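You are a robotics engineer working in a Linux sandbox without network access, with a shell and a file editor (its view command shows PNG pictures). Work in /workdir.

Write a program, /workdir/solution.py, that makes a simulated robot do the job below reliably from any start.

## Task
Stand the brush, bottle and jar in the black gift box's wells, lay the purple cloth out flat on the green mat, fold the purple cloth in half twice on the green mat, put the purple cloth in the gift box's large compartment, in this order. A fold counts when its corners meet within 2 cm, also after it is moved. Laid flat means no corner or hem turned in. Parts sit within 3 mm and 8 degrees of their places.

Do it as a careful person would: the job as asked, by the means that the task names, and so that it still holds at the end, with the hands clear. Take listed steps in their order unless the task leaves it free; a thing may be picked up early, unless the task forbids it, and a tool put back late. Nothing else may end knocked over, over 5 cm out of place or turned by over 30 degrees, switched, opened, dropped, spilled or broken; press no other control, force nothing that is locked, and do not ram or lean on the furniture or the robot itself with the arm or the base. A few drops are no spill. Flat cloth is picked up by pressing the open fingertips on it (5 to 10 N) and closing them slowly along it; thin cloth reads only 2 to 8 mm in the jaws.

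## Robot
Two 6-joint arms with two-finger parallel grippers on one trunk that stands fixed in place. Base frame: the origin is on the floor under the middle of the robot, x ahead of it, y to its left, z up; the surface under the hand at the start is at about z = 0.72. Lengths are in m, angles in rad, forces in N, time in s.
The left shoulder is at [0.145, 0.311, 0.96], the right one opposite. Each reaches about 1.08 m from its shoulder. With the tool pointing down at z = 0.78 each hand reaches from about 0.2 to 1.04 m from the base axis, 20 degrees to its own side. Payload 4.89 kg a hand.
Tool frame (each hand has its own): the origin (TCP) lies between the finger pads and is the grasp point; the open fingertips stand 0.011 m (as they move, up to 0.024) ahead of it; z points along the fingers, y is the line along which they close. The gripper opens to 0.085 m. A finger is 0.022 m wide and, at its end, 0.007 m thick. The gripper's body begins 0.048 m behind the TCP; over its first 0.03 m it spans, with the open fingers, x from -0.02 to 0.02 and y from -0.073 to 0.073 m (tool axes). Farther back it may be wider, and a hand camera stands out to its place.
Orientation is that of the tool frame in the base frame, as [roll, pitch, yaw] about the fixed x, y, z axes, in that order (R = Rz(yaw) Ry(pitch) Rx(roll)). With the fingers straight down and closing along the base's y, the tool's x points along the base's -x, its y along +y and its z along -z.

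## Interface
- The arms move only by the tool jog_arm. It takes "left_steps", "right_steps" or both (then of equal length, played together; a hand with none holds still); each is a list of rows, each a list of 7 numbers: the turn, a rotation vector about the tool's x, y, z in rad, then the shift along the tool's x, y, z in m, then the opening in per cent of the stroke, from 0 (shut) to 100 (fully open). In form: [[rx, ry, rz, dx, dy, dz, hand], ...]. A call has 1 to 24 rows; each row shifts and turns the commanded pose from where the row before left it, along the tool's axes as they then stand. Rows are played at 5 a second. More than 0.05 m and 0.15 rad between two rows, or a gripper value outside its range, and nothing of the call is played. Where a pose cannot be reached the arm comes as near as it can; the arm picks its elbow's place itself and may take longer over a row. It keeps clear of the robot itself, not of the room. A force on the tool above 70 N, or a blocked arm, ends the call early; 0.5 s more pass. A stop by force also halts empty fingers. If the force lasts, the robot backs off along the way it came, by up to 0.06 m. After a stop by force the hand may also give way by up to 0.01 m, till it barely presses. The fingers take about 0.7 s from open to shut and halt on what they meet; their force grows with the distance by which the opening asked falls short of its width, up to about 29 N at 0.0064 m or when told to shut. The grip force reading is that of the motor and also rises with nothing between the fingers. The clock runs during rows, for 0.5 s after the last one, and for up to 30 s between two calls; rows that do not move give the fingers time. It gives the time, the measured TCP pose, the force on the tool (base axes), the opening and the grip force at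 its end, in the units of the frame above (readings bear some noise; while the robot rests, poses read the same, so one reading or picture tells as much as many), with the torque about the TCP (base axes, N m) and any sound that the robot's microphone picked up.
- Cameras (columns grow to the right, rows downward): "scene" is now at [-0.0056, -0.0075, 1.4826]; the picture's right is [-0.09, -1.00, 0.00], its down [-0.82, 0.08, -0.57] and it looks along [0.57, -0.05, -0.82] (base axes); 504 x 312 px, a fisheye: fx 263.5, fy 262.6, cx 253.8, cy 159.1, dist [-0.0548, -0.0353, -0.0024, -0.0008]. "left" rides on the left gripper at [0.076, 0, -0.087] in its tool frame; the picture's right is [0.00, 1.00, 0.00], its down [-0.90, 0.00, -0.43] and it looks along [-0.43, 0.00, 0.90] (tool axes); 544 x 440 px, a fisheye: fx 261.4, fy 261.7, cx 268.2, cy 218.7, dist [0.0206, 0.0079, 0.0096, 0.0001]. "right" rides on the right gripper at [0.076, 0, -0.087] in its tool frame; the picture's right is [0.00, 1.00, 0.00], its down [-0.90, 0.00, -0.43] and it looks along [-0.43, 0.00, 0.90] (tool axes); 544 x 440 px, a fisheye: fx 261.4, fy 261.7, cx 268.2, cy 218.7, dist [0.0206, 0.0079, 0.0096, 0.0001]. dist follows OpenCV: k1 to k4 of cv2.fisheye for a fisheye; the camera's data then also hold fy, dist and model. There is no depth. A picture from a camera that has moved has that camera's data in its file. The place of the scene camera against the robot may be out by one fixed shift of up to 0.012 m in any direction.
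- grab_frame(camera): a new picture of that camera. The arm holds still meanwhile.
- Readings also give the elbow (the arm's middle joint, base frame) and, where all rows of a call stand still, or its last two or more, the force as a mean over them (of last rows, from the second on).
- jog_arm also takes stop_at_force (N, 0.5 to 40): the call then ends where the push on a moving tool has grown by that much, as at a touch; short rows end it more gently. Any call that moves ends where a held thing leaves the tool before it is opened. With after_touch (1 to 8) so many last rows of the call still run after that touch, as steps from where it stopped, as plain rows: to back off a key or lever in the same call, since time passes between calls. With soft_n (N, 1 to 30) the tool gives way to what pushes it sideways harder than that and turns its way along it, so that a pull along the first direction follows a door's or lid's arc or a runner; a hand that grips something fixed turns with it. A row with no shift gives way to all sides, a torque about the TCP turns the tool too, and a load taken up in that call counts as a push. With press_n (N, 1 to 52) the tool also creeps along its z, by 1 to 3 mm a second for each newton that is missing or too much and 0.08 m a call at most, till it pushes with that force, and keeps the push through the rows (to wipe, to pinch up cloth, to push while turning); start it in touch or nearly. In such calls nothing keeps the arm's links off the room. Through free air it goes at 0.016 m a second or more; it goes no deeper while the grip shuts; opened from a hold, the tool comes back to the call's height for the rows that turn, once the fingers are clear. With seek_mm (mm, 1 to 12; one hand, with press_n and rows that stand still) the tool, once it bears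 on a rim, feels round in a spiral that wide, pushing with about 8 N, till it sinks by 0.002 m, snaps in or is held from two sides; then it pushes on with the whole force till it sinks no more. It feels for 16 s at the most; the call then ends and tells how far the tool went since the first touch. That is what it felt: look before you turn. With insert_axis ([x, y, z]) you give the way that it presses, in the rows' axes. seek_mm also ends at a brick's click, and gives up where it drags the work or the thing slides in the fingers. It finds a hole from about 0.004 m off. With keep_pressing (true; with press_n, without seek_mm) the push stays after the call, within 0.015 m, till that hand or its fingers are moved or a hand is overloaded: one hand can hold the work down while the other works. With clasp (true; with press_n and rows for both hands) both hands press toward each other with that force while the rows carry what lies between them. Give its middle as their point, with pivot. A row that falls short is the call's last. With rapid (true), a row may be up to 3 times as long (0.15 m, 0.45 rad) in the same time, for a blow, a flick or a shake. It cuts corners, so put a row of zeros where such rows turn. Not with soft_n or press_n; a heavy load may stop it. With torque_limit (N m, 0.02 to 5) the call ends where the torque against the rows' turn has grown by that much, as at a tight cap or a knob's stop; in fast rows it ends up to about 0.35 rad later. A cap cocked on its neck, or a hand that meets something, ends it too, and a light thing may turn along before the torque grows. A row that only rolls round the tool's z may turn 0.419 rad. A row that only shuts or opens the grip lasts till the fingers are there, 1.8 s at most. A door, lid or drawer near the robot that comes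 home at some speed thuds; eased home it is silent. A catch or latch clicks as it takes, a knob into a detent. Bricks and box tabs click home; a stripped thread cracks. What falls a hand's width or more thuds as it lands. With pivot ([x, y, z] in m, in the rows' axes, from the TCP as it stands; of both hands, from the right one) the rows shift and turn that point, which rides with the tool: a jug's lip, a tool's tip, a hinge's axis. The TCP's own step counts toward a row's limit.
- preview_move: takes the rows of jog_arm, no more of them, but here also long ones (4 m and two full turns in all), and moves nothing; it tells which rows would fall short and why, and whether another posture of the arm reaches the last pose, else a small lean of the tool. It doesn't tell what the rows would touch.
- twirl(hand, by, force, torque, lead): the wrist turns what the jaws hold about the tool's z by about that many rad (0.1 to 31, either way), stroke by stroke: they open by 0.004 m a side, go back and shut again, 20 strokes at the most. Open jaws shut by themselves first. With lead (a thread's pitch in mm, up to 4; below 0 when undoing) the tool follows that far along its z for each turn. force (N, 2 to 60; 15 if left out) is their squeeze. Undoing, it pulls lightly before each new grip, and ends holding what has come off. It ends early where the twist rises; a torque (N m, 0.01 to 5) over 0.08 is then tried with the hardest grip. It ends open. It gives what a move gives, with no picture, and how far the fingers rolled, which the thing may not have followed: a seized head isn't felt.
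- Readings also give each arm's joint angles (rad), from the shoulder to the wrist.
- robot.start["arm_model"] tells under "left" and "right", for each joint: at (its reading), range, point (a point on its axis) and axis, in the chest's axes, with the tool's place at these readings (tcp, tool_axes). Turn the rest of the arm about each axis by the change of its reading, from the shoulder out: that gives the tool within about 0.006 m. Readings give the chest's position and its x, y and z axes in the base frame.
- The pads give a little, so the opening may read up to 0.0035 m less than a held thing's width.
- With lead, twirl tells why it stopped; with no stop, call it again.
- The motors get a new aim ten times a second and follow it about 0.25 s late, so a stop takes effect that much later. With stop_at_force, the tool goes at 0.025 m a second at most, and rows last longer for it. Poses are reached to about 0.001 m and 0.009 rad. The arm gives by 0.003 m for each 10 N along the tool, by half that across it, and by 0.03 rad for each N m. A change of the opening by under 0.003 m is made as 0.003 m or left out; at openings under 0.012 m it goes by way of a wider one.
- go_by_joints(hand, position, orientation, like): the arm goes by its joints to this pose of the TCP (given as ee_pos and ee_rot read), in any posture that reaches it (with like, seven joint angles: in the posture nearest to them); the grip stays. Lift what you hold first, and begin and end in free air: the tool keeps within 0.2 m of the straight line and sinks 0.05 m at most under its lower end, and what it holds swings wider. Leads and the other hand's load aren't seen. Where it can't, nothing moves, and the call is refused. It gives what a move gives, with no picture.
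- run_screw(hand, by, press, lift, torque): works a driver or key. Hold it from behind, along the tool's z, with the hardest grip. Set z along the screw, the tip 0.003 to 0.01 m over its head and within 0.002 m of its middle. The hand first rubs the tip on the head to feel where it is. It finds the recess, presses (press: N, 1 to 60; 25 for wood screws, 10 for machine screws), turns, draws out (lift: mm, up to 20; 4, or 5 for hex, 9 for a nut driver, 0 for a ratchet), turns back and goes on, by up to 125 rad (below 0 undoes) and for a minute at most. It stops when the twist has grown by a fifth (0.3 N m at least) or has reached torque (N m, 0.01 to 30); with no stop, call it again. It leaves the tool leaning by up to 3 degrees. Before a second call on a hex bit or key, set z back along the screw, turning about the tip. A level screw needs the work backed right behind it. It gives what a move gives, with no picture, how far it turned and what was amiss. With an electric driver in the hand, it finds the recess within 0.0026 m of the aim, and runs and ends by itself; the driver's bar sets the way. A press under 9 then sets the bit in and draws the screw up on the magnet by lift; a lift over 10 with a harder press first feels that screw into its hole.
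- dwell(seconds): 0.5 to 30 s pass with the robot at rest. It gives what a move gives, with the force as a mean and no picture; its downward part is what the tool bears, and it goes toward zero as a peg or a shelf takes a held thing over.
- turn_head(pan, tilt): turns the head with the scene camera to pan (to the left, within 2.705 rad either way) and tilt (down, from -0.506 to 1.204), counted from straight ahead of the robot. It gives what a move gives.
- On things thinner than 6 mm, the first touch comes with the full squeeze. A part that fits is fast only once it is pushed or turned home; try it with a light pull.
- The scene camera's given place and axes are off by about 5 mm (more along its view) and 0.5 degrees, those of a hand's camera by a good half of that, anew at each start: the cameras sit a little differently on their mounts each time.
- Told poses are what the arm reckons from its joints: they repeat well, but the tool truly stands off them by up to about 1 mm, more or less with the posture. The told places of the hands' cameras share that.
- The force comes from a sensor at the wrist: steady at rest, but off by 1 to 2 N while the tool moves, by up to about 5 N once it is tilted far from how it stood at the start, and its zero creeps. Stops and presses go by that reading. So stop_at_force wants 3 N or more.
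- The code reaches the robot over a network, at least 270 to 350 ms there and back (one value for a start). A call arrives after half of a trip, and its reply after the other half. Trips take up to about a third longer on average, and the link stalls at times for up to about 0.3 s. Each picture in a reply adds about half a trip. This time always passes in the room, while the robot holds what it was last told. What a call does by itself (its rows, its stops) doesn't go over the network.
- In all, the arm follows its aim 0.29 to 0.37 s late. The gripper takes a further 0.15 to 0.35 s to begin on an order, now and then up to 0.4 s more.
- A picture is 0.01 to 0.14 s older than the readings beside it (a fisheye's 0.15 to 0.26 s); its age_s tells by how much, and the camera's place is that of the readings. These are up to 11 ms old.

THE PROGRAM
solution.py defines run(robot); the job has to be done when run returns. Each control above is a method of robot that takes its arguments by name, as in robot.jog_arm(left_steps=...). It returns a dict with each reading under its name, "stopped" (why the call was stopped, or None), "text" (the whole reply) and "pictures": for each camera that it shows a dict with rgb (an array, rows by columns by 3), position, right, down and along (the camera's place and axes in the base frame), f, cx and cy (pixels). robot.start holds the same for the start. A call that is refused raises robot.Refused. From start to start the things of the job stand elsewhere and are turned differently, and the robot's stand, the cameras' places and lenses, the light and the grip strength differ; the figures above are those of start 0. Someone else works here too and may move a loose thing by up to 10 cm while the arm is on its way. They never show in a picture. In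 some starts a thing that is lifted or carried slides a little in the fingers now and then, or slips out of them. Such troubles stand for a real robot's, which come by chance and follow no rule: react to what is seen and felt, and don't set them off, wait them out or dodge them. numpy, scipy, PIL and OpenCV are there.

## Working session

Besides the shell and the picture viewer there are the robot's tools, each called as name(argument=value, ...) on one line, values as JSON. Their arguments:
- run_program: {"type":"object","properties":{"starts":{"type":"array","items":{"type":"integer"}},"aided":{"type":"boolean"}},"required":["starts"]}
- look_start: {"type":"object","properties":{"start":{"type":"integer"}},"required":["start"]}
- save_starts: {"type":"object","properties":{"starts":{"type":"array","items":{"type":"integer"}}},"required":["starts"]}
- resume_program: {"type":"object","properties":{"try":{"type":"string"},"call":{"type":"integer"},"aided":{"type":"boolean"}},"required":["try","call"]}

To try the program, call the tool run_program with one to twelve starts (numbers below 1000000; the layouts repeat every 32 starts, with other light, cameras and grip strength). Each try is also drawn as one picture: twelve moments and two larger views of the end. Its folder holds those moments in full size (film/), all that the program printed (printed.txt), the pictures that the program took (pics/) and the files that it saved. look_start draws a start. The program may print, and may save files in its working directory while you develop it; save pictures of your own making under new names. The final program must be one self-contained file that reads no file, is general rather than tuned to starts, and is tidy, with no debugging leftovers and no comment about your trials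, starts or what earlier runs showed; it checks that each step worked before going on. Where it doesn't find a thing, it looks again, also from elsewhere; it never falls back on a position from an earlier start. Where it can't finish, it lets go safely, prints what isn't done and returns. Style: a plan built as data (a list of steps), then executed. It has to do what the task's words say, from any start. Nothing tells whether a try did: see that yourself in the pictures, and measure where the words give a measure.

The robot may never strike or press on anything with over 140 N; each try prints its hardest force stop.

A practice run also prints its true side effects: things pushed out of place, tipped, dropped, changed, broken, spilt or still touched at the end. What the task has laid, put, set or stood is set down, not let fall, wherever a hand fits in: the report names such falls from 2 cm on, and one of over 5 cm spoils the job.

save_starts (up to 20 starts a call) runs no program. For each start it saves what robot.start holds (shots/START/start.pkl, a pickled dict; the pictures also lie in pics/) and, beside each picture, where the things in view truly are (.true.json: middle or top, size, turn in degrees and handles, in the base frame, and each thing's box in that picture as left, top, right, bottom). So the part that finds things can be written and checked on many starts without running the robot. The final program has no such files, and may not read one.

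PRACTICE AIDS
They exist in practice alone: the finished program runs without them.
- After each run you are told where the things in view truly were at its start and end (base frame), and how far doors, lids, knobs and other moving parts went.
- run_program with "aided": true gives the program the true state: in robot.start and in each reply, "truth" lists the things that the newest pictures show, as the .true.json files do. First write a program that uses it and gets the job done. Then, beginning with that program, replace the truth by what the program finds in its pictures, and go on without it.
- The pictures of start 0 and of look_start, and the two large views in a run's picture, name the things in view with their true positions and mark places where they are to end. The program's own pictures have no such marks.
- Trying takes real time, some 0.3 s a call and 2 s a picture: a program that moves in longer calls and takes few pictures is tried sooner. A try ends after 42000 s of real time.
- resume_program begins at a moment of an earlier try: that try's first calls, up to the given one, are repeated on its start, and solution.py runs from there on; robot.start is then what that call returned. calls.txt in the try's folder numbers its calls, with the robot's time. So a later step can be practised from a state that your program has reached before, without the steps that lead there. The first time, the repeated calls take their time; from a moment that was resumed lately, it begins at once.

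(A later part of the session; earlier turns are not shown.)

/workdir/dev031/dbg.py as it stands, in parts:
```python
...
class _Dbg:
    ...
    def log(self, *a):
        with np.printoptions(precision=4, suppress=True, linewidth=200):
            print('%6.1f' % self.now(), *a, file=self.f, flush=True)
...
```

View /workdir/v/a.png

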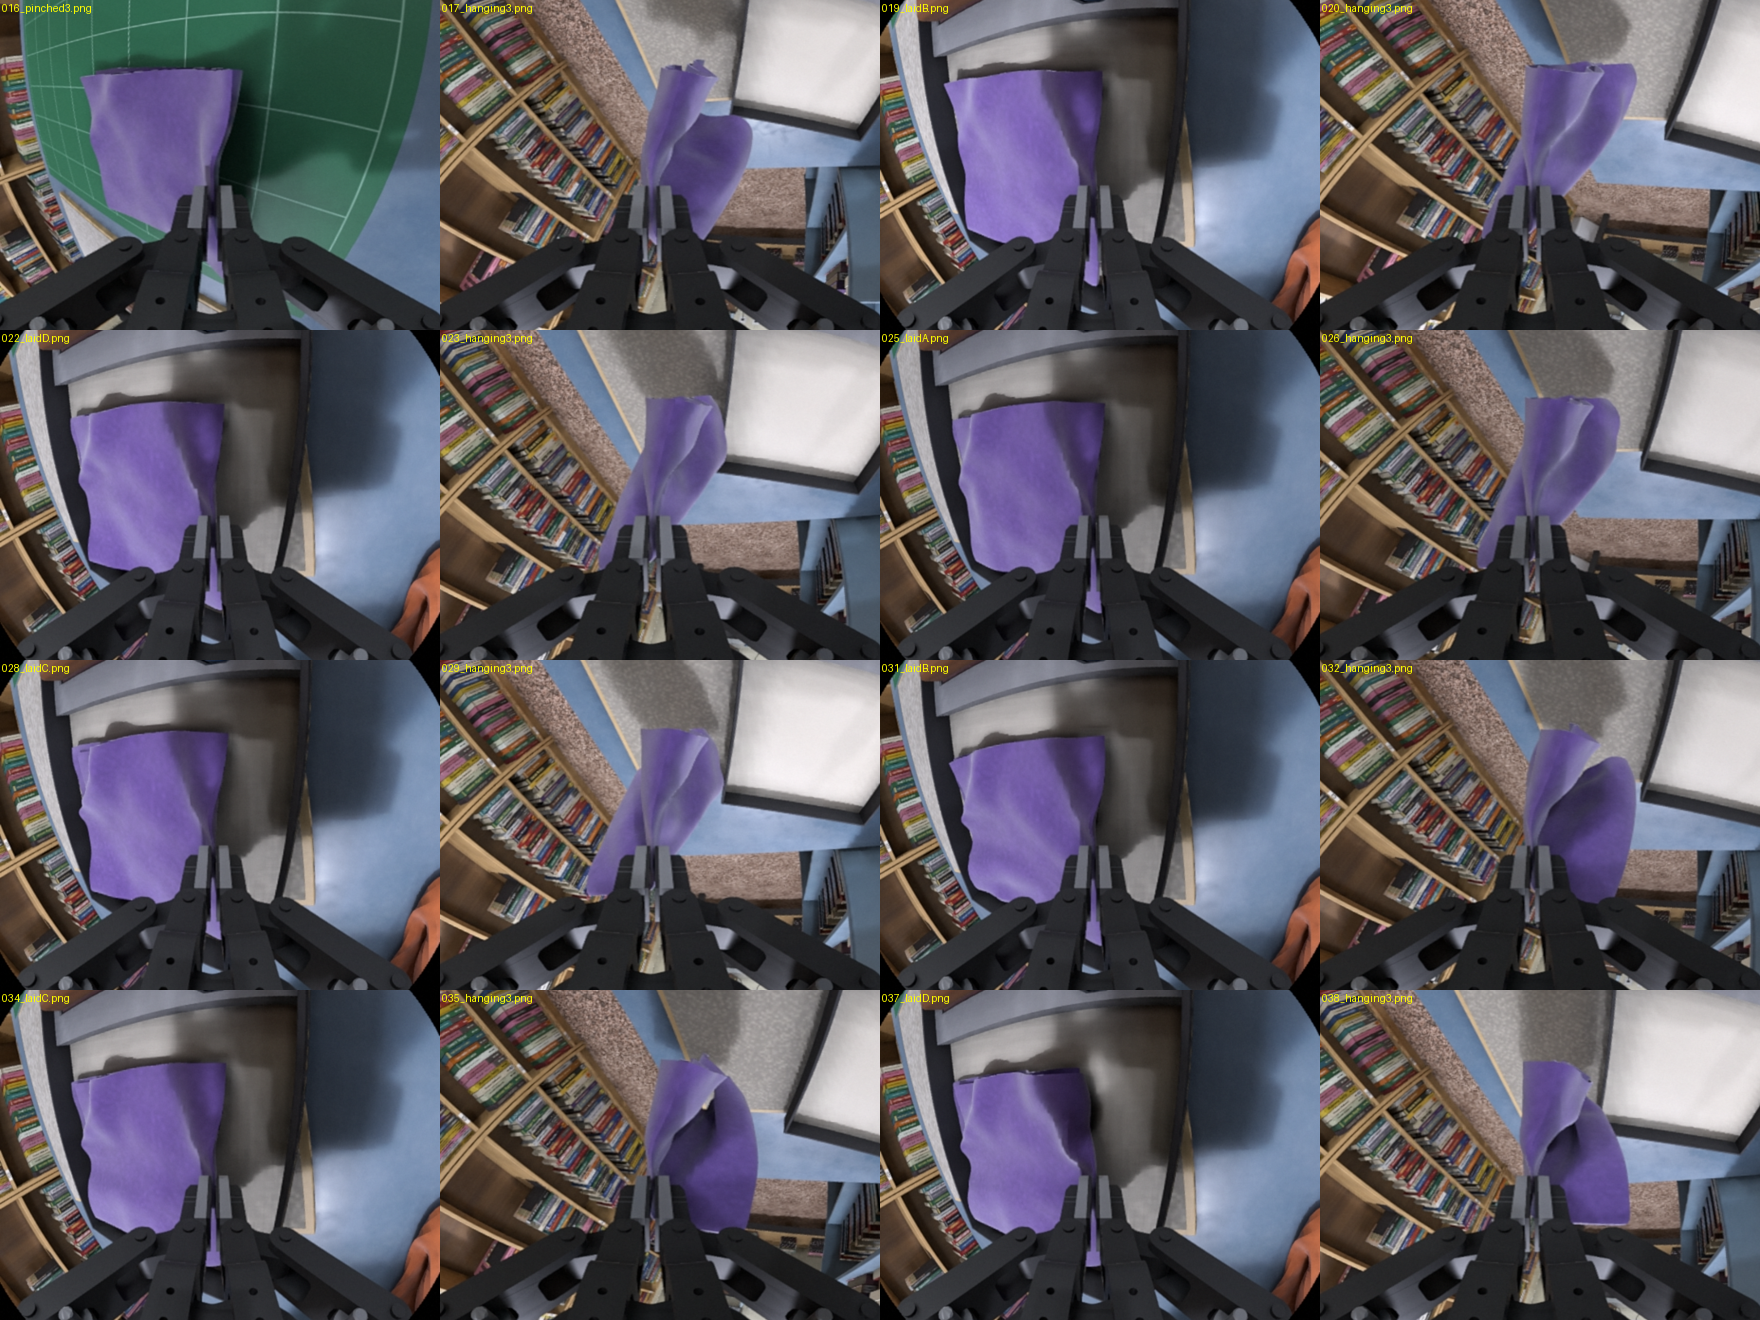

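```bash
cd /workdir; cat > t/h1.py <<'EOF'
import re,sys
for s in sys.argv[1:]:
    out=[]; on=False
    for l in open(f'/workdir/runs/031_start{s}/log.txt'):
        w=l.split()
        if len(w)<2: continue
        if 'STEP lay' in l: on=True; out.append('[%s'%w[0])
        if 'STEP fold the purple cloth in half 0' in l: on=False; out.append(w[0]+']')
        if not on: continue
        if w[1] in('heap','kite','hem','rough','over') and 'open' in w:
            m=re.search(r'sides \[([^\]]*)\]',l); z=[int(x) for x in re.findall(r'(-?\d+)\]',l.split('[[')[1])] 
            out.append('%s@%d(%s%s)'%(w[1],float(w[0]),w[w.index('open')+1],' z'+','.join(map(str,z)) if w[1]=='rough' else ''))
        elif w[1]=='seen' and out and out[-1].startswith('rough'):
            out[-1]+='f'+','.join(l.split('[')[3].split(']')[0].split())+'/'+w[-1]
        elif w[1] in('iron','crimp','uncurl','slide','turn'): out.append(w[1].upper())
        elif w[1]=='span': out.append('s'+w[3])
        elif w[1]=='TROUBLE': out.append('!'+' '.join(w[2:5]))
    print(s,' '.join(out),'\n')
EOF
python t/h1.py 200 201 202 203 204 205 206 209 210 208 211 188
```

```text
200 [375.0 heap@391(0.24) kite@423(0.28) s0.316 hem@469(0.42) s0.178 hem@529(0.63) s0.221 rough@580(0.96 z4,4,2,1)f2,5,8,1/11.9 hem@580(0.96) s0.217 rough@629(0.97 z3,4,2,1)f3,4,8,3/13.1 hem@629(0.97) s0.225 rough@677(0.95 z2,4,2,1)f4,4,8,2/9.2 685.3] [845.2 heap@850(0.3) kite@883(0.41) s0.218 

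201 [383.2 heap@399(0.18) kite@431(0.32) s0.215 heap@476(0.29) kite@508(0.43) s0.308 hem@558(0.6) !the purple cloth heap@608(0.39) kite@640(0.36) s0.209 hem@688(0.55) s0.161 hem@742(0.83) s0.218 rough@792(0.94 z1,23,1,2)f7,14,12,9/18.6 IRON rough@829(0.95 z1,25,1,4)f7,7,7,9/18.6 hem@829(0.95) s0.217 !the purple cloth kite@882(0.46) s0.191 

202 [489.8 heap@505(0.19) kite@537(0.28) s0.241 hem@598(0.38) !the arms would heap@635(0.36) kite@668(0.33) s0.234 hem@721(0.69) s0.224 rough@779(0.95 z7,5,5,1)f3,22,6,5/21.8 IRON rough@814(0.94 z1,5,6,1)f8,22,5,4/22.1 IRON rough@846(0.97 z1,6,6,1)f5,23,2,5/22.8 hem@853(0.97) s0.226 rough@906(0.97 z1,14,1,7)f8,7,0,5/10.1 UNCURL rough@960(0.97 z1,19,1,8)f5,28,9,-1/28.5 IRON rough@991(0.96 z1,19,1,7)f5,24,9,0/23.6 IRON rough@1023(0.96 z1,19,1,8)f5,24,8,-1/23.6 hem@1030(0.96) s0.225 

203 [328.6 heap@347(0.21) kite@379(0.31) s0.224 hem@435(0.39) s0.172 hem@492(0.6) s0.223 rough@548(0.96 z1,3,2,3)f2,1,12,7/17.1 IRON rough@579(0.99 z2,3,2,6)f4,1,2,9/9.1 586.6] 

204 [442.8 heap@458(0.26) kite@490(0.25) s0.204 heap@546(0.35) kite@577(0.39) s0.182 hem@636(0.57) s0.204 rough@686(0.9 z7,1,1,5)f17,12,1,6/20.7 IRON rough@721(0.92 z7,1,1,4)f5,12,1,6/24.9 IRON heap@758(0.35) kite@790(0.3) s0.165 heap@843(0.33) kite@881(0.32) 

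205 [404.2 heap@420(0.19) kite@452(0.27) s0.234 hem@505(0.32) s0.296 hem@562(0.44) s0.219 heap@613(0.46) kite@650(0.24) s0.2 heap@708(0.24) kite@740(0.31) s0.332 hem@794(0.4) s0.219 hem@845(0.82) s0.215 rough@905(0.94 z9,4,5,4)f14,3,1,10/15.1 IRON 

206 [337.9 heap@354(0.2) kite@386(0.36) s0.219 heap@453(0.28) kite@489(0.36) s0.252 hem@542(0.33) s0.225 hem@597(0.44) s0.279 hem@658(0.56) s0.225 rough@720(0.95 z12,1,1,5)f0,4,12,2/12.0 IRON rough@757(0.97 z12,1,1,5)f-1,3,2,1/9.1 SLIDE rough@780(0.98 z11,1,1,5)f3,1,2,-1/6.4 CRIMP rough@832(0.98 z5,1,1,5)f3,1,2,6/8.1 839.7] 

209 [339.2 heap@355(0.27) kite@386(0.24) s0.231 hem@430(0.36) s0.176 hem@492(0.61) s0.212 hem@546(0.91) s0.227 rough@603(0.96 z7,9,8,3)f4,8,4,5/8.4 SLIDE rough@630(0.97 z4,8,9,4)f4,3,8,4/7.8 UNCURL rough@688(0.99 z5,6,9,4)f6,4,8,4/7.5 695.6] [854.9 heap@860(0.28) kite@891(0.42) s0.245 hem@942(0.51) !it slipped from 

210 [364.4 heap@379(0.2) kite@412(0.34) s0.201 hem@473(0.55) s0.157 heap@535(0.53) kite@570(0.33) s0.263 hem@615(0.33) s0.215 heap@666(0.33) kite@698(0.29) s0.269 hem@754(0.46) s0.236 rough@805(0.95 z7,1,6,16)f5,4,5,18/19.0 hem@812(0.95) s0.212 rough@865(0.97 z6,1,1,12)f4,3,5,3/4.9 SLIDE 

208 [126.3 heap@151(0.3) kite@183(0.36) s0.34 heap@249(0.45) kite@287(0.33) s0.257 hem@341(0.35) s0.225 heap@400(0.33) kite@431(0.3) s0.237 hem@483(0.33) s0.256 hem@531(0.37) s0.217 hem@594(0.82) !the arms would hem@605(0.82) !the arms would hem@615(0.82) !the arms would hem@625(0.82) !the arms would hem@635(0.82) !the arms would heap@646(0.82) kite@685(0.43) s0.322 hem@739(0.48) s0.196 !the arms would 

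211 [127.0 heap@147(0.29) kite@180(0.34) s0.29 hem@234(0.41) s0.238 hem@294(0.76) s0.195 hem@358(0.82) s0.227 rough@414(0.95 z12,1,14,5)f3,6,2,18/18.2 hem@421(0.95) s0.216 rough@478(0.97 z12,1,8,5)f2,5,4,20/19.7 TURN s0.21 over@542(0.75) over@544(0.75) hem@547(0.75) s0.211 rough@614(0.94 z1,11,1,1)f25,10,7,12/25.4 IRON rough@657(0.97 z1,11,1,1)f4,8,6,14/13.6 UNCURL rough@702(0.97 z1,4,1,1)f4,8,5,6/8.6 SLIDE rough@744(0.95 z1,5,2,1)f2,7,6,2/8.4 SLIDE rough@781(0.97 z1,5,1,1)f2,9,2,4/10.4 SLIDE rough@815(0.97 z1,5,1,1)f3,9,2,5/9.8 822.2] 

188 [131.7 heap@148(0.2) kite@181(0.34) s0.222 hem@233(0.67) !it slipped from kite@282(0.53) s0.27 hem@334(0.61) s0.225 rough@411(0.94 z1,3,1,3)f10,17,7,13/25.0 IRON rough@452(0.95 z1,4,1,3)f10,17,6,10/21.2 IRON rough@483(0.96 z1,4,1,3)f7,7,5,8/11.3 hem@483(0.96) s0.218 hem@553(0.93) s0.224 rough@612(0.98 z1,6,3,2)f4,2,10,12/12.0 IRON rough@652(0.99 z1,4,3,1)f4,5,10,5/10.1 IRON rough@684(0.99 z1,6,3,1)f5,2,8,3/8.5 SLIDE rough@720(0.99 z1,6,3,7)f4,2,3,2/4.3 SLIDE rough@756(0.99 z1,2,3,6)f5,2,4,5/7.3 763.7] 
```

```bash
cd /workdir; ls; ls dev; wc -l dev/*.py solution.py; nproc
```

```text
__pycache__
dev
dev021
dev026
dev029
dev030
dev031
pics
runs
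shots
solution.py
start0
t
v
aid.py
arms.py
base.py
build.py
cloth.py
core.py
dbg.py
e1.py
e10.py
e11.py
e12.py
e13.py
e14.py
e15.py
e16.py
e2.py
e21.py
e22.py
e23.py
e24.py
e3.py
e4.py
e5.py
e6.py
e7.py
e8.py
e9.py
fold.py
grid.py
mk.sh
mont.py
off.py
old13_cloth.py
old13_fold.py
old13_pinch.py
old16
old_cloth.py
old_core.py
old_pinch.py
old_sheet.py
parts.py
pinch.py
plan.py
room.py
sheet.py
sol_013.py
things.py
    12 dev/aid.py
   240 dev/arms.py
   141 dev/base.py
    19 dev/build.py
   359 dev/cloth.py
   201 dev/core.py
   106 dev/dbg.py
    30 dev/e1.py
    34 dev/e10.py
    43 dev/e11.py
    47 dev/e12.py
    16 dev/e13.py
    47 dev/e14.py
    61 dev/e15.py
    24 dev/e16.py
    23 dev/e2.py
    61 dev/e21.py
    33 dev/e22.py
    38 dev/e23.py
    96 dev/e24.py
    51 dev/e3.py
   123 dev/e4.py
   118 dev/e5.py
   275 dev/e6.py
    37 dev/e7.py
    16 dev/e8.py
    23 dev/e9.py
   264 dev/fold.py
    19 dev/grid.py
    16 dev/mont.py
    33 dev/off.py
   207 dev/old13_cloth.py
    99 dev/old13_fold.py
   180 dev/old13_pinch.py
   308 dev/old_cloth.py
   257 dev/old_core.py
   154 dev/old_pinch.py
    78 dev/old_sheet.py
   270 dev/parts.py
   293 dev/pinch.py
    63 dev/plan.py
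   239 dev/room.py
   144 dev/sheet.py
  1743 dev/sol_013.py
   286 dev/things.py
  2561 solution.py
  9488 total
2
```

```bash
cd /workdir; grep -n "each other" runs/031_start208/log.txt runs/031_start202/log.txt | head -20; ls runs/031_start208 | head -30
```

```text
runs/031_start208/log.txt:93: 594.9 TROUBLE the arms would get in each other's way
runs/031_start208/log.txt:97: 605.1 TROUBLE the arms would get in each other's way
runs/031_start208/log.txt:101: 615.2 TROUBLE the arms would get in each other's way
runs/031_start208/log.txt:105: 625.2 TROUBLE the arms would get in each other's way
runs/031_start208/log.txt:109: 635.6 TROUBLE the arms would get in each other's way
runs/031_start208/log.txt:133: 786.4 TROUBLE the arms would get in each other's way
runs/031_start202/log.txt:96: 618.9 TROUBLE the arms would get in each other's way
calls.txt
d
film
film.png
log.txt
pics
printed.txt
solution.py
```

```bash
cd /workdir; cat dev/cloth.py
```

```text
# ---------------------------------------------------------------- laying the cloth out flat

class Spreader:
    """Works the cloth from a heap to lying flat on the mat.

    The corner that trails when the cloth is drawn over the table comes to lie free; taken with the next
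    corner along its hem, it lets the cloth hang open.
    """

    def __init__(self, hands):
        self.hands, self.room, self.arms = hands, hands.room, hands.arms
        self.drawn = None        # the way the cloth was last drawn over the table
        self.treated = []        # what has been done to it since
        self.sliding = False     # whether it is to be put in order on the free table, and only then slid onto the mat

    def lean_at(self, centre):
        """How far the hands have to lean to reach the far corners of the cloth, with its middle there."""
        return max(length(self.hands.leaning(hand, centre + 0.125 * (self.room.out + side * self.room.left), 0.006)[4:])
                   for hand, side in zip(HANDS, (1, -1)))

    def mat_spot(self):
        """Where on the mat the cloth's middle is to lie: clear of the box, and handy for both arms."""
        room, obstacles, lane = self.room, self.room.obstacles(), np.array([np.sign(self.room.middle) * 0.07, 0.0])

        def cost(offset):
            centre = room.spot(*offset)
            cramp = max(self.arms.cramp(hand, pose(centre + 0.125 * (side * room.left - room.out), TABLE + 0.03)) for hand, side in zip(HANDS, (1, -1)))
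            margins = np.append(MAT / 2 - np.abs(offset) - SIDE / 2, free_from(obstacles, room.spot(*offset + lane), room.out, np.abs(lane) + SIDE / 2) - 0.015)
            return 1.5 * self.lean_at(centre) ** 2 + 3 * max(cramp, 0) + 12 * np.maximum(0.03 - margins, 0).sum() + length(centre - room.HANDY * room.out)
        return room.spot(*min(itertools.product(np.linspace(-0.05, 0.05, 9), np.linspace(-0.05, 0.05, 11)), key=cost))

    def work_spot(self):
        """The middle of a free stretch of table, handy for both arms."""
        room, obstacles = self.room, self.room.obstacles()

        def cost(offset):
            centre = room.spot(*offset)
            nearest = centre[0] - 0.165 * abs(room.out[0]) - 0.15 * abs(room.left[0])
            strain = max(self.arms.stretch(hand, pose(centre + 0.15 * room.out, TABLE + 0.03)) for hand in HANDS)
            cramp = max(self.arms.cramp(hand, pose(centre - 0.16 * room.out, TABLE + 0.03)) for hand in HANDS)
            return 2.5 * max(cramp + 0.03, 0) + 30 * max(0.035 - free_from(obstacles, centre, room.out, (0.19, 0.22)), 0) + 15 * max(0.33 - nearest, 0) \
                + 3 * max(strain + 0.02, 0) + length(centre - (0.5, 0.0))
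        outs = np.sign(room.middle) * np.linspace(0.0, 0.36, 25)
        return room.spot(*min(itertools.product(outs, np.linspace(-0.2, 0.2, 21)), key=cost))

    def turn_abreast(self, left, right):
        """The turn that brings hands at these two places side by side."""
        return wrap(bearing(self.room.left) - bearing(left[:2] - right[:2]))

    def beside(self, xy, span, turn=0.0):
        return {hand: xy + side * span / 2 * heading(bearing(self.room.left) + turn) for hand, side in zip(HANDS, (1, -1))}

    def abreast(self, xy, span, height, turns):
        """Both hands side by side over xy."""
        return self.hands.legs(self.beside(xy, span), turns, self.room.out, [(0.0, height)])[0]

    def stretch(self, xy, height):
        """Lift the cloth with both hands and draw it just taut; returns the hands' distance and how they are turned."""
        arms, hands = self.arms, self.hands
        left, right = map(hands.fingertips, HANDS)
        turn, span, legs = self.turn_abreast(left, right), max(length(left - right) - 0.005, 0.11), []
        for share in np.linspace(0, 1, 2 + int(abs(turn) / 0.6)):
            turns = {hand: np.append(arms.pose(hand)[3] + share * turn, arms.pose(hand)[4:] * (1 - share ** 2)) for hand in HANDS}
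            ends = self.beside((left + right)[:2] / 2, span, (share - 1) * turn)
            legs += hands.legs(ends, turns, self.room.out, [(0.0, 0.1 + 0.05 * share)])
        hands.carry(legs + [self.abreast(xy, span, height, turns)])
        free = OTHER[self.room.box_hand]
        hands.carry([{free: self.abreast(xy, min(span + 0.3, 0.86 - span), height, turns)[free]}], step=0.006, stop_at_force=3.5)
        taut = length(hands.fingertips("left") - hands.fingertips("right"))
        DBG.log("     span", round(span, 3), round(taut, 3)); DBG.held("taut", arms, HANDS, self.room.out)  # dbg
        return taut, turns

    def set_down(self, finish, span, turns, lead, run):
        """Draw the stretched cloth out up to `finish`, and smooth out the corners that were held, unless they are bunched."""
        hands, ends = self.hands, self.beside(finish, span)
        inwards = {hand: -unit(lead + side * self.room.left) for hand, side in zip(HANDS, (1, -1))}
        bunched = [hand for hand in HANDS if self.arms.opening(hand) > 0.0033]
        last = {hand: hands.reaching(hand, ends[hand] + 0.012 * inwards[hand], 0.016 if hand in bunched else 0.01, turns[hand], 0.06) for hand in HANDS}
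        hands.draw_out(hands.legs(ends, turns, lead, trailing(0.25, run) + [(0.025, 0.045), (0.0, 0.032)]) + [last])
        DBG.log("     bunched", bunched, [self.arms.opening(hand) for hand in HANDS])  # dbg
        if bunched:
            hands.let_go(bunched)
        if hands.holding():
            hands.unpinch({hand: inwards[hand] for hand in hands.holding()}, 0.06, 0.6)
        self.drawn, self.treated = lead, []

    def spread(self, lead):
        """Stretch the cloth between both hands, shake it and draw it out on the free table."""
        hands, middle = self.hands, self.work_spot()
        hands.seen_at = middle + 0.03 * lead
        span, turns = self.stretch(middle, 0.38)
        hands.carry([self.abreast(middle, span - 0.01, 0.38, turns)])
        hands.shake(HANDS)
        self.set_down(middle + 0.15 * lead, span - 0.008, turns, lead, 0.08)

    def lay_on_mat(self, lead):
        """Stretch the cloth by the corners of a hem and draw it out on the mat, that hem ahead."""
        self.hands.seen_at = self.mat_spot()
        finish = self.hands.seen_at + lead * (SIDE / 2 - 0.04)
        span, turns = self.stretch(finish - lead * 0.33, 0.33)
        self.set_down(finish, span - 0.006, turns, lead, 0.12)

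    def turn_over(self, outline):
        """Lay the cloth on its other face, so that a corner tucked under it comes to lie on top."""
        room, hands, middle, lead = self.room, self.hands, self.work_spot(), self.room.out
        (back, front), (right, left) = outline.halving(lead), outline.halving(room.left)
        DBG.log("     turn over")  # dbg
        hands.pinch({hand: Pinch(side + 0.045 * unit(outline.middle - side) + (back - front) / 4, unit(front - back), 0.046)
                     for hand, side in zip(HANDS, (left, right))}, outline, self.turn_abreast(left, right), Nip(7, 0.026, 0.003))
        hands.seen_at = middle
        span, turns = self.stretch(middle - 0.1 * lead, 0.27)
        hands.draw_out(hands.legs(self.beside(middle + 0.11 * lead, span - 0.006), turns, lead, trailing(0.22, 0.08) + [(0.025, 0.04), (0.0, 0.016)]))
        hands.let_go(HANDS, ahead=0.02 * lead)
        self.drawn, self.treated = lead, []
        for _ in range(2):
            outline = hands.find()
            DBG.state("over", room, outline, 0.2)  # dbg
            faults = outline.blunt * (outline.outward @ lead < 0)
            if faults.max() > 0.008:
                self.iron(outline, faults.argmax())

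    def hands_for(self, outline, corner):
        return HANDS[::1 if outline.outward[corner] @ self.room.left > 0 else -1]

    def first_possible(self, hands, pinches):
        """The first of the pinches that one of these hands can get at, with that hand."""
        shares = [{hand: pinch} for hand in hands for pinch in pinches]
        return next((share for share in shares if self.hands.best_poses(share)[1]), shares[0])

    def iron(self, outline, corner):
        """Hold the cloth down with one finger, and stroke a corner outward with the other."""
        hands, inward = self.hands, -outline.outward[corner]
        opening = np.clip(2 * outline.gaps[corner] + 0.016, 0.059, 0.081)
        share = self.first_possible(self.hands_for(outline, corner), [pinch_at(outline.corners[corner], inward, 0.004, opening)._replace(tip=-0.012)])
        poses = hands.best_poses(share)[1]
        DBG.log("     iron 1", corner, round(opening, 3), poses is not None)  # dbg
        if poses:
            hands.approach({hand: shifted(q, inward * opening / 2, 0.006) for hand, q in poses.items()}, dict.fromkeys(poses, 0.012))
            hands.unpinch(dict.fromkeys(poses, inward), opening, 0.5, 11, 11)

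    def crimp(self, outline, corner):
        """Pinch up a corner that curls upward and smooth it out again, which bends it down."""
        hands, pinch = self.hands, pinch_at(outline.points_out[corner], -outline.outward[corner], 0.013, 0.044)
        DBG.log("     crimp", corner)  # dbg
        hands.pinch(self.first_possible(self.hands_for(outline, corner), [pinch]))
        hands.unpinch(dict.fromkeys(hands.holding(), pinch.inward), 0.06, 0.6)

    def uncurl(self, outline, corner):
        """Clamp the very tip of a corner that stands up; carry it in over the cloth and back, which bends it the other way."""
        hands, outward = self.hands, outline.outward[corner]
        hinge = outline.corners[corner] - 0.0165 * outward
        pinches = [Pinch(hinge, -outward, 0.046, 0.0, swing, tip) for swing in (0.2, 0.4) for tip in (0.0, -0.25, -0.5)]
        share = self.first_possible(self.hands_for(outline, corner), pinches)
        poses = hands.best_poses(share)[1]
        DBG.log("     uncurl", corner, poses and {hand: (share[hand].tip, q[3:].round(2)) for hand, q in poses.items()})  # dbg
        if poses:
            hands.approach(poses, dict.fromkeys(poses, 0.046))
            hands.nip(share, Nip(0, 0.0, 0.003))
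            DBG.held("clamped", self.arms, list(poses), outward, True)  # dbg
            arch = [(0.03, 0.03, 0.0), (0.06, 0.05, 0.35), (0.1, 0.04, 0.35)]
            legs = hands.legs(dict.fromkeys(poses, hinge), {hand: (q[3], 0, 0) for hand, q in poses.items()}, outward,
                              arch + [(0.12, 0.007, 0.35)] + arch[:0:-1] + [(0.015, 0.03), (-0.002, 0.018)])
            with contextlib.suppress(Slip):
                self.arms.move({hand: [leg[hand] for leg in legs[:4]] for hand in poses}, step=0.025, rest=1)
                DBG.held("reversed", self.arms, list(poses), outward, True); DBG.log("     lean", [self.arms.pose(hand)[4:] @ outward for hand in poses])  # dbg
                hands.carry(legs[4:], step=0.025)
            hands.let_go(poses, 0.03)

    def in_place(self, outline):
        """Whether the cloth lies on the mat, and where both hands can get at it to fold it."""
        room, hands = self.room, self.hands
        return room.within_mat(outline.points) > 0.002 and hands.best_poses(hands.ridge_pinches(*outline.halving(room.out)))[0] < 1.7

    def touch_up(self, outline, leeway):
        """Iron the corners that are turned in on top; once all else is well, bend down those that stand up.

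        Returns the outline then, whether a corner is tucked under (such a one is blunt and lies low), and whether one still stands.
        """
        while outline.squarish():
            DBG.state("rough", self.room, outline, 0.18)  # dbg
            nearly_done, faults = outline.warp() < leeway and (self.sliding or self.in_place(outline)), outline.faults
            if not nearly_done and faults.max() < 0.01:
                break
            heights = self.hands.corner_heights(outline)
            tucked, standing = (outline.blunt > 0.012) & (heights < 0.0052), (faults < 0.017) & (heights >= 0.0052)
            risen = heights * (nearly_done and not tucked.any())
            needs = {self.iron: faults * ~tucked * ~standing / 0.01, self.uncurl: risen * (faults > 0.004) / 0.0052, self.crimp: risen / 0.0075}
            for remedy, corner in ((remedy, corner) for remedy in needs for corner in np.argsort(-needs[remedy])):
                job = (remedy, *np.sign([outline.outward[corner] @ way for way in (self.room.out, self.room.left)]))
                if self.treated.count(job) < 2 and needs[remedy][corner] > 1 + 0.3 * self.treated.count(job):
                    break
            else:
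                return outline, tucked.any(), (np.minimum(heights, faults) > 0.0075).any()
            self.treated.append(job)
            remedy(outline, corner)
            outline = self.hands.find()
        return outline, False, False

    def slide(self, outline):
        """Press on the open cloth near both sides, and draw it to its place on the mat; False if that cannot be done."""
        room, hands, arms, goal = self.room, self.hands, self.arms, self.mat_spot()
        (right, left), (near, far) = outline.halving(room.left), outline.halving(room.out)
        ahead, turn = 0.38 * unit(goal - outline.middle) @ room.out, self.turn_abreast(left, right)
        starts = {hand: outline.middle + 0.8 * (side - outline.middle) + ahead * (far - near) for hand, side in zip(HANDS, (left, right))}
        ends = {hand: goal + turned(UP * turn)[:2, :2] @ (start - outline.middle) * 1.01 for hand, start in starts.items()}
        yaws = {hand: arms.azimuth(hand, (starts[hand] + ends[hand]) / 2) for hand in HANDS}
        first, last = ({hand: hands.reaching(hand, places[hand], 0.001, (yaws[hand] + by, 0, 0)) for hand in HANDS}
                       for places, by in ((starts, 0.0), (ends, turn)))
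        free = min(free_from(room.obstacles(), xy, room.out, (SIDE / 2, SIDE / 2)) for xy in np.linspace(outline.middle, goal, 5)[1:-1])
        if abs(turn) > 0.4 or free < 0.005 or max(hands.awkward(first), hands.awkward(last)) > 1.9:
            return False
        DBG.log("     slide", goal - outline.middle, round(turn, 2), hands.awkward(first), hands.awkward(last))  # dbg
        hands.approach(first, dict.fromkeys(HANDS, 0.012), outline)
        hands.touch_down(HANDS, 3)
        hands.seen_at = goal
        arms.play({hand: [(arms.pose(hand), 0.012)] * 3 for hand in HANDS}, press_n=4)
        arms.move({hand: [shifted(last[hand], z=arms.place(hand)[2] - first[hand][2])] for hand in HANDS}, step=0.015, press_n=4)
        arms.move({hand: [shifted(arms.pose(hand), z=0.05)] for hand in HANDS})
        return True

    def trail(self, hand):
        """Let the cloth hang from one hand and draw it out on the free table, away from the box."""
        room, arms, hands, middle = self.room, self.arms, self.hands, self.work_spot()
        middle += room.to_box * max(0.0, -0.12 - (middle - room.mat) @ room.to_box)
        yaw, hands.seen_at = arms.pose(hand)[3], middle - 0.05 * room.to_box

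        def at(ahead, height):
            return {hand: hands.reaching(hand, middle - room.to_box * ahead, height, (yaw, 0, 0))}
        room.bring({}, staying=[hand])
        hands.carry([{hand: arms.raised(hand, TABLE + 0.4)}, at(-0.05, 0.47)])
        hands.shake([hand])
        last = [at(0.13, 0.09), at(0.16, 0.016)] if hand == room.box_hand else [at(0.19, 0.04), at(0.26, 0.016)]
        hands.carry([at(-0.19, 0.39), at(-0.06, 0.28)] + last)

    def edge_pinch(self, outline, tip, toward):
        """A pinch along the very edge beside a tip, which takes only the outermost of several layers."""
        edge, way = outline.beside(tip.place, toward, 0.037)
        inward = max(leftward(way), -leftward(way), key=lambda side: outline.depth([edge + 0.01 * side])[0])
        return Pinch(edge + 0.004 * inward, way, 0.04, 0.0, 0.2)

    def take_up(self, outline, by_edge):
        """Take a heap with one hand, at a tip or by the edge beside one."""
        room = self.room
        tips = sorted(outline.tips(), key=lambda tip: 0.05 * abs(tip.angle - 1.4) - length(tip.place - outline.centre)
                      + room.dice.uniform(0, 0.03) * by_edge)
        DBG.state("heap", room, outline, marks=[tips[0].place])  # dbg
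        pinches = [self.edge_pinch(outline, tip, outline.centre + room.dice.normal(size=2)) if by_edge
                   else pinch_at(tip.place, tip.inward, 0.013, 0.048) for tip in tips]
        self.hands.pinch(self.first_possible([OTHER[room.box_hand], room.box_hand], pinches))

    def open_out(self, hand):
        """Trail the cloth from the hand that holds it, take its far end with the other, and spread it."""
        hands = self.hands
        self.trail(hand)
        if hand == self.room.box_hand:
            return
        grip = hands.fingertips(hand)[:2]
        outline = hands.watch(OTHER[hand], grip + 0.3 * self.room.to_box, 0.28)
        if outline is None:
            raise Trouble("the purple cloth does not trail from the hand")
        tips = sorted(outline.tips(2.6), key=lambda tip: -length(tip.place - grip))
        pinches = [pinch_at(tip.place, tip.inward, 0.013, 0.048) for tip in tips]
        if length(tips[0].place - grip) > SIDE + 0.005:
            pinches[:0] = [self.edge_pinch(outline, tip, grip) for tip in outline.shoulders(grip)]
        DBG.state("kite", self.room, outline, marks=[pinches[0].place]); DBG.log("     kite length", round(length(tips[0].place - grip), 3))  # dbg
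        hands.pinch(self.first_possible([OTHER[hand]], pinches))
        self.spread(self.room.out)

    def best_hem(self, outline, idle):
        """The pinches at the ends of the likeliest hem, their turn, the way to lead and the doubt; or None.

        The longer no headway has been made, the more the choice is left to chance.
        """
        room, best = self.room, (3.7, None)
        for doubt, ends in sorted(outline.hems(), key=lambda each: each[0])[:5]:
            behind = [0.0 if self.drawn is None else (outline.centre - end.place) @ self.drawn for end in ends]
            cost = doubt + 1.0 - (8 * max(behind) if self.drawn is not None and outline.share < 0.93 else 4 * outline.share - 2)
            cost += room.dice.uniform(-0.3, 0.3) * idle
            pinches = [pinch_at(end.place, end.inward, 0.013, 0.044) for end in ends]
            if outline.share < 0.58 and max(behind) > 0.05:
                apex = np.argmax(behind)
                pinches[apex] = self.edge_pinch(outline, ends[apex], ends[1 - apex].place)
                cost -= 8 * (abs(unit(ends[0].place - ends[1].place) @ self.drawn) - 0.7).clip(-0.1, 0.1)
            for lead, (left, right) in ((room.out, pinches[::-1]), (-room.out, pinches)):
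                turn, held = self.turn_abreast(left.place, right.place), dict(left=left, right=right)
                if abs(turn) < 1.9 and cost < best[0]:
                    total = cost + 0.3 * (self.hands.best_poses(held, turn)[0] + abs(turn) + (not self.ends_on_mat(lead)))
                    if total < best[0]:
                        best = (total, (held, turn, lead, doubt))
        DBG.log("     best hem", round(best[0], 2), "idle", idle, best[1] and (round(best[1][1], 2), best[1][2], round(best[1][3], 2)))  # dbg
        return best[1]

    def ends_on_mat(self, lead):
        """Whether the cloth is to be drawn straight onto the mat that way, which takes table enough before it."""
        return self.room.middle * (lead @ self.room.out) < 0 and not self.sliding

    def put_down(self):
        """Lower whatever the hands still hold of the cloth to the table, and let go."""
        arms, hands = self.arms, self.hands
        for _ in range(3):
            with contextlib.suppress(Trouble):
                high = [hand for hand in hands.holding() if arms.place(hand)[2] > TABLE + 0.07]
                if high:
                    arms.move({hand: [hands.reaching(hand, hands.fingertips(hand)[:2], 0.03, (arms.pose(hand)[3], 0, 0))] for hand in high})
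                shut = [hand for hand in HANDS if arms.grip[hand] == 0]
                if shut:
                    hands.let_go(shut)
                return

    def lay_flat(self, attempt):
        """Look at the cloth and do what its outline calls for, till it lies flat on the mat."""
        arms, hands = self.arms, self.hands
        self.drawn, self.treated, far_off = None, [], self.lean_at(self.mat_spot()) > 0.5
        self.sliding = far_off
        widest, idle, takes, relays, tucks, leeway = 0.0, 0, 0, 0, 0, 0.01 + 0.008 * attempt
        for _ in range(26):
            if not self.room.has_time():
                break
            try:
                if len(hands.holding()) == 1 and arms.place(hands.holding()[0])[2] > TABLE + 0.12:
                    arms.set_grips({OTHER[hands.holding()[0]]: STROKE})
                    self.open_out(hands.holding()[0])
                self.put_down()
                outline, tucked, standing = self.touch_up(hands.find(), leeway)
                if outline.squarish():
                    if (attempt or not (tucked or standing)) and outline.warp() < leeway and outline.faults.max() < 0.022:
                        if self.in_place(outline):
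                            return
                        self.treated.append(self.slide)
                        if self.treated.count(self.slide) < 5 and self.slide(outline):
                            continue
                        self.sliding = far_off and not self.sliding
                    relays, tucks, leeway = relays + 1, tucks + 1 if tucked else 0, min(leeway + 0.002, 0.022)
                    if tucks == 2:
                        widest, tucks = 0.0, 0
                        self.turn_over(outline)
                        continue
                idle = 0 if outline.share > min(widest + 0.04, 0.9) else idle + 1
                widest = max(widest, outline.share)
                promising = outline.share > 0.3 and idle < 1 + (outline.share > 0.56) + 3 * (outline.share > 0.7)
                hem = self.best_hem(outline, idle + relays // 3) if promising else None
                if hem is None:
                    self.take_up(outline, by_edge=takes % 2 == 1)
                    widest, takes = 0.0, takes + 1
                    self.open_out(hands.holding()[0])
                    continue
                pinches, turn, lead, doubt = hem
                DBG.state("hem", self.room, outline, marks=[each.place for each in pinches.values()])  # dbg
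                hands.pinch(pinches, turn=turn)
                self.drawn = None
                (self.lay_on_mat if doubt < 1.0 and outline.share > 0.55 and self.ends_on_mat(lead) else self.spread)(lead)
            except Trouble as trouble:
                DBG.log("TROUBLE", trouble)  # dbg
                self.room.report(trouble)
                if isinstance(trouble, Stuck):
                    self.put_down()
                    self.room.park()
        raise Trouble("the purple cloth does not come flat")
```

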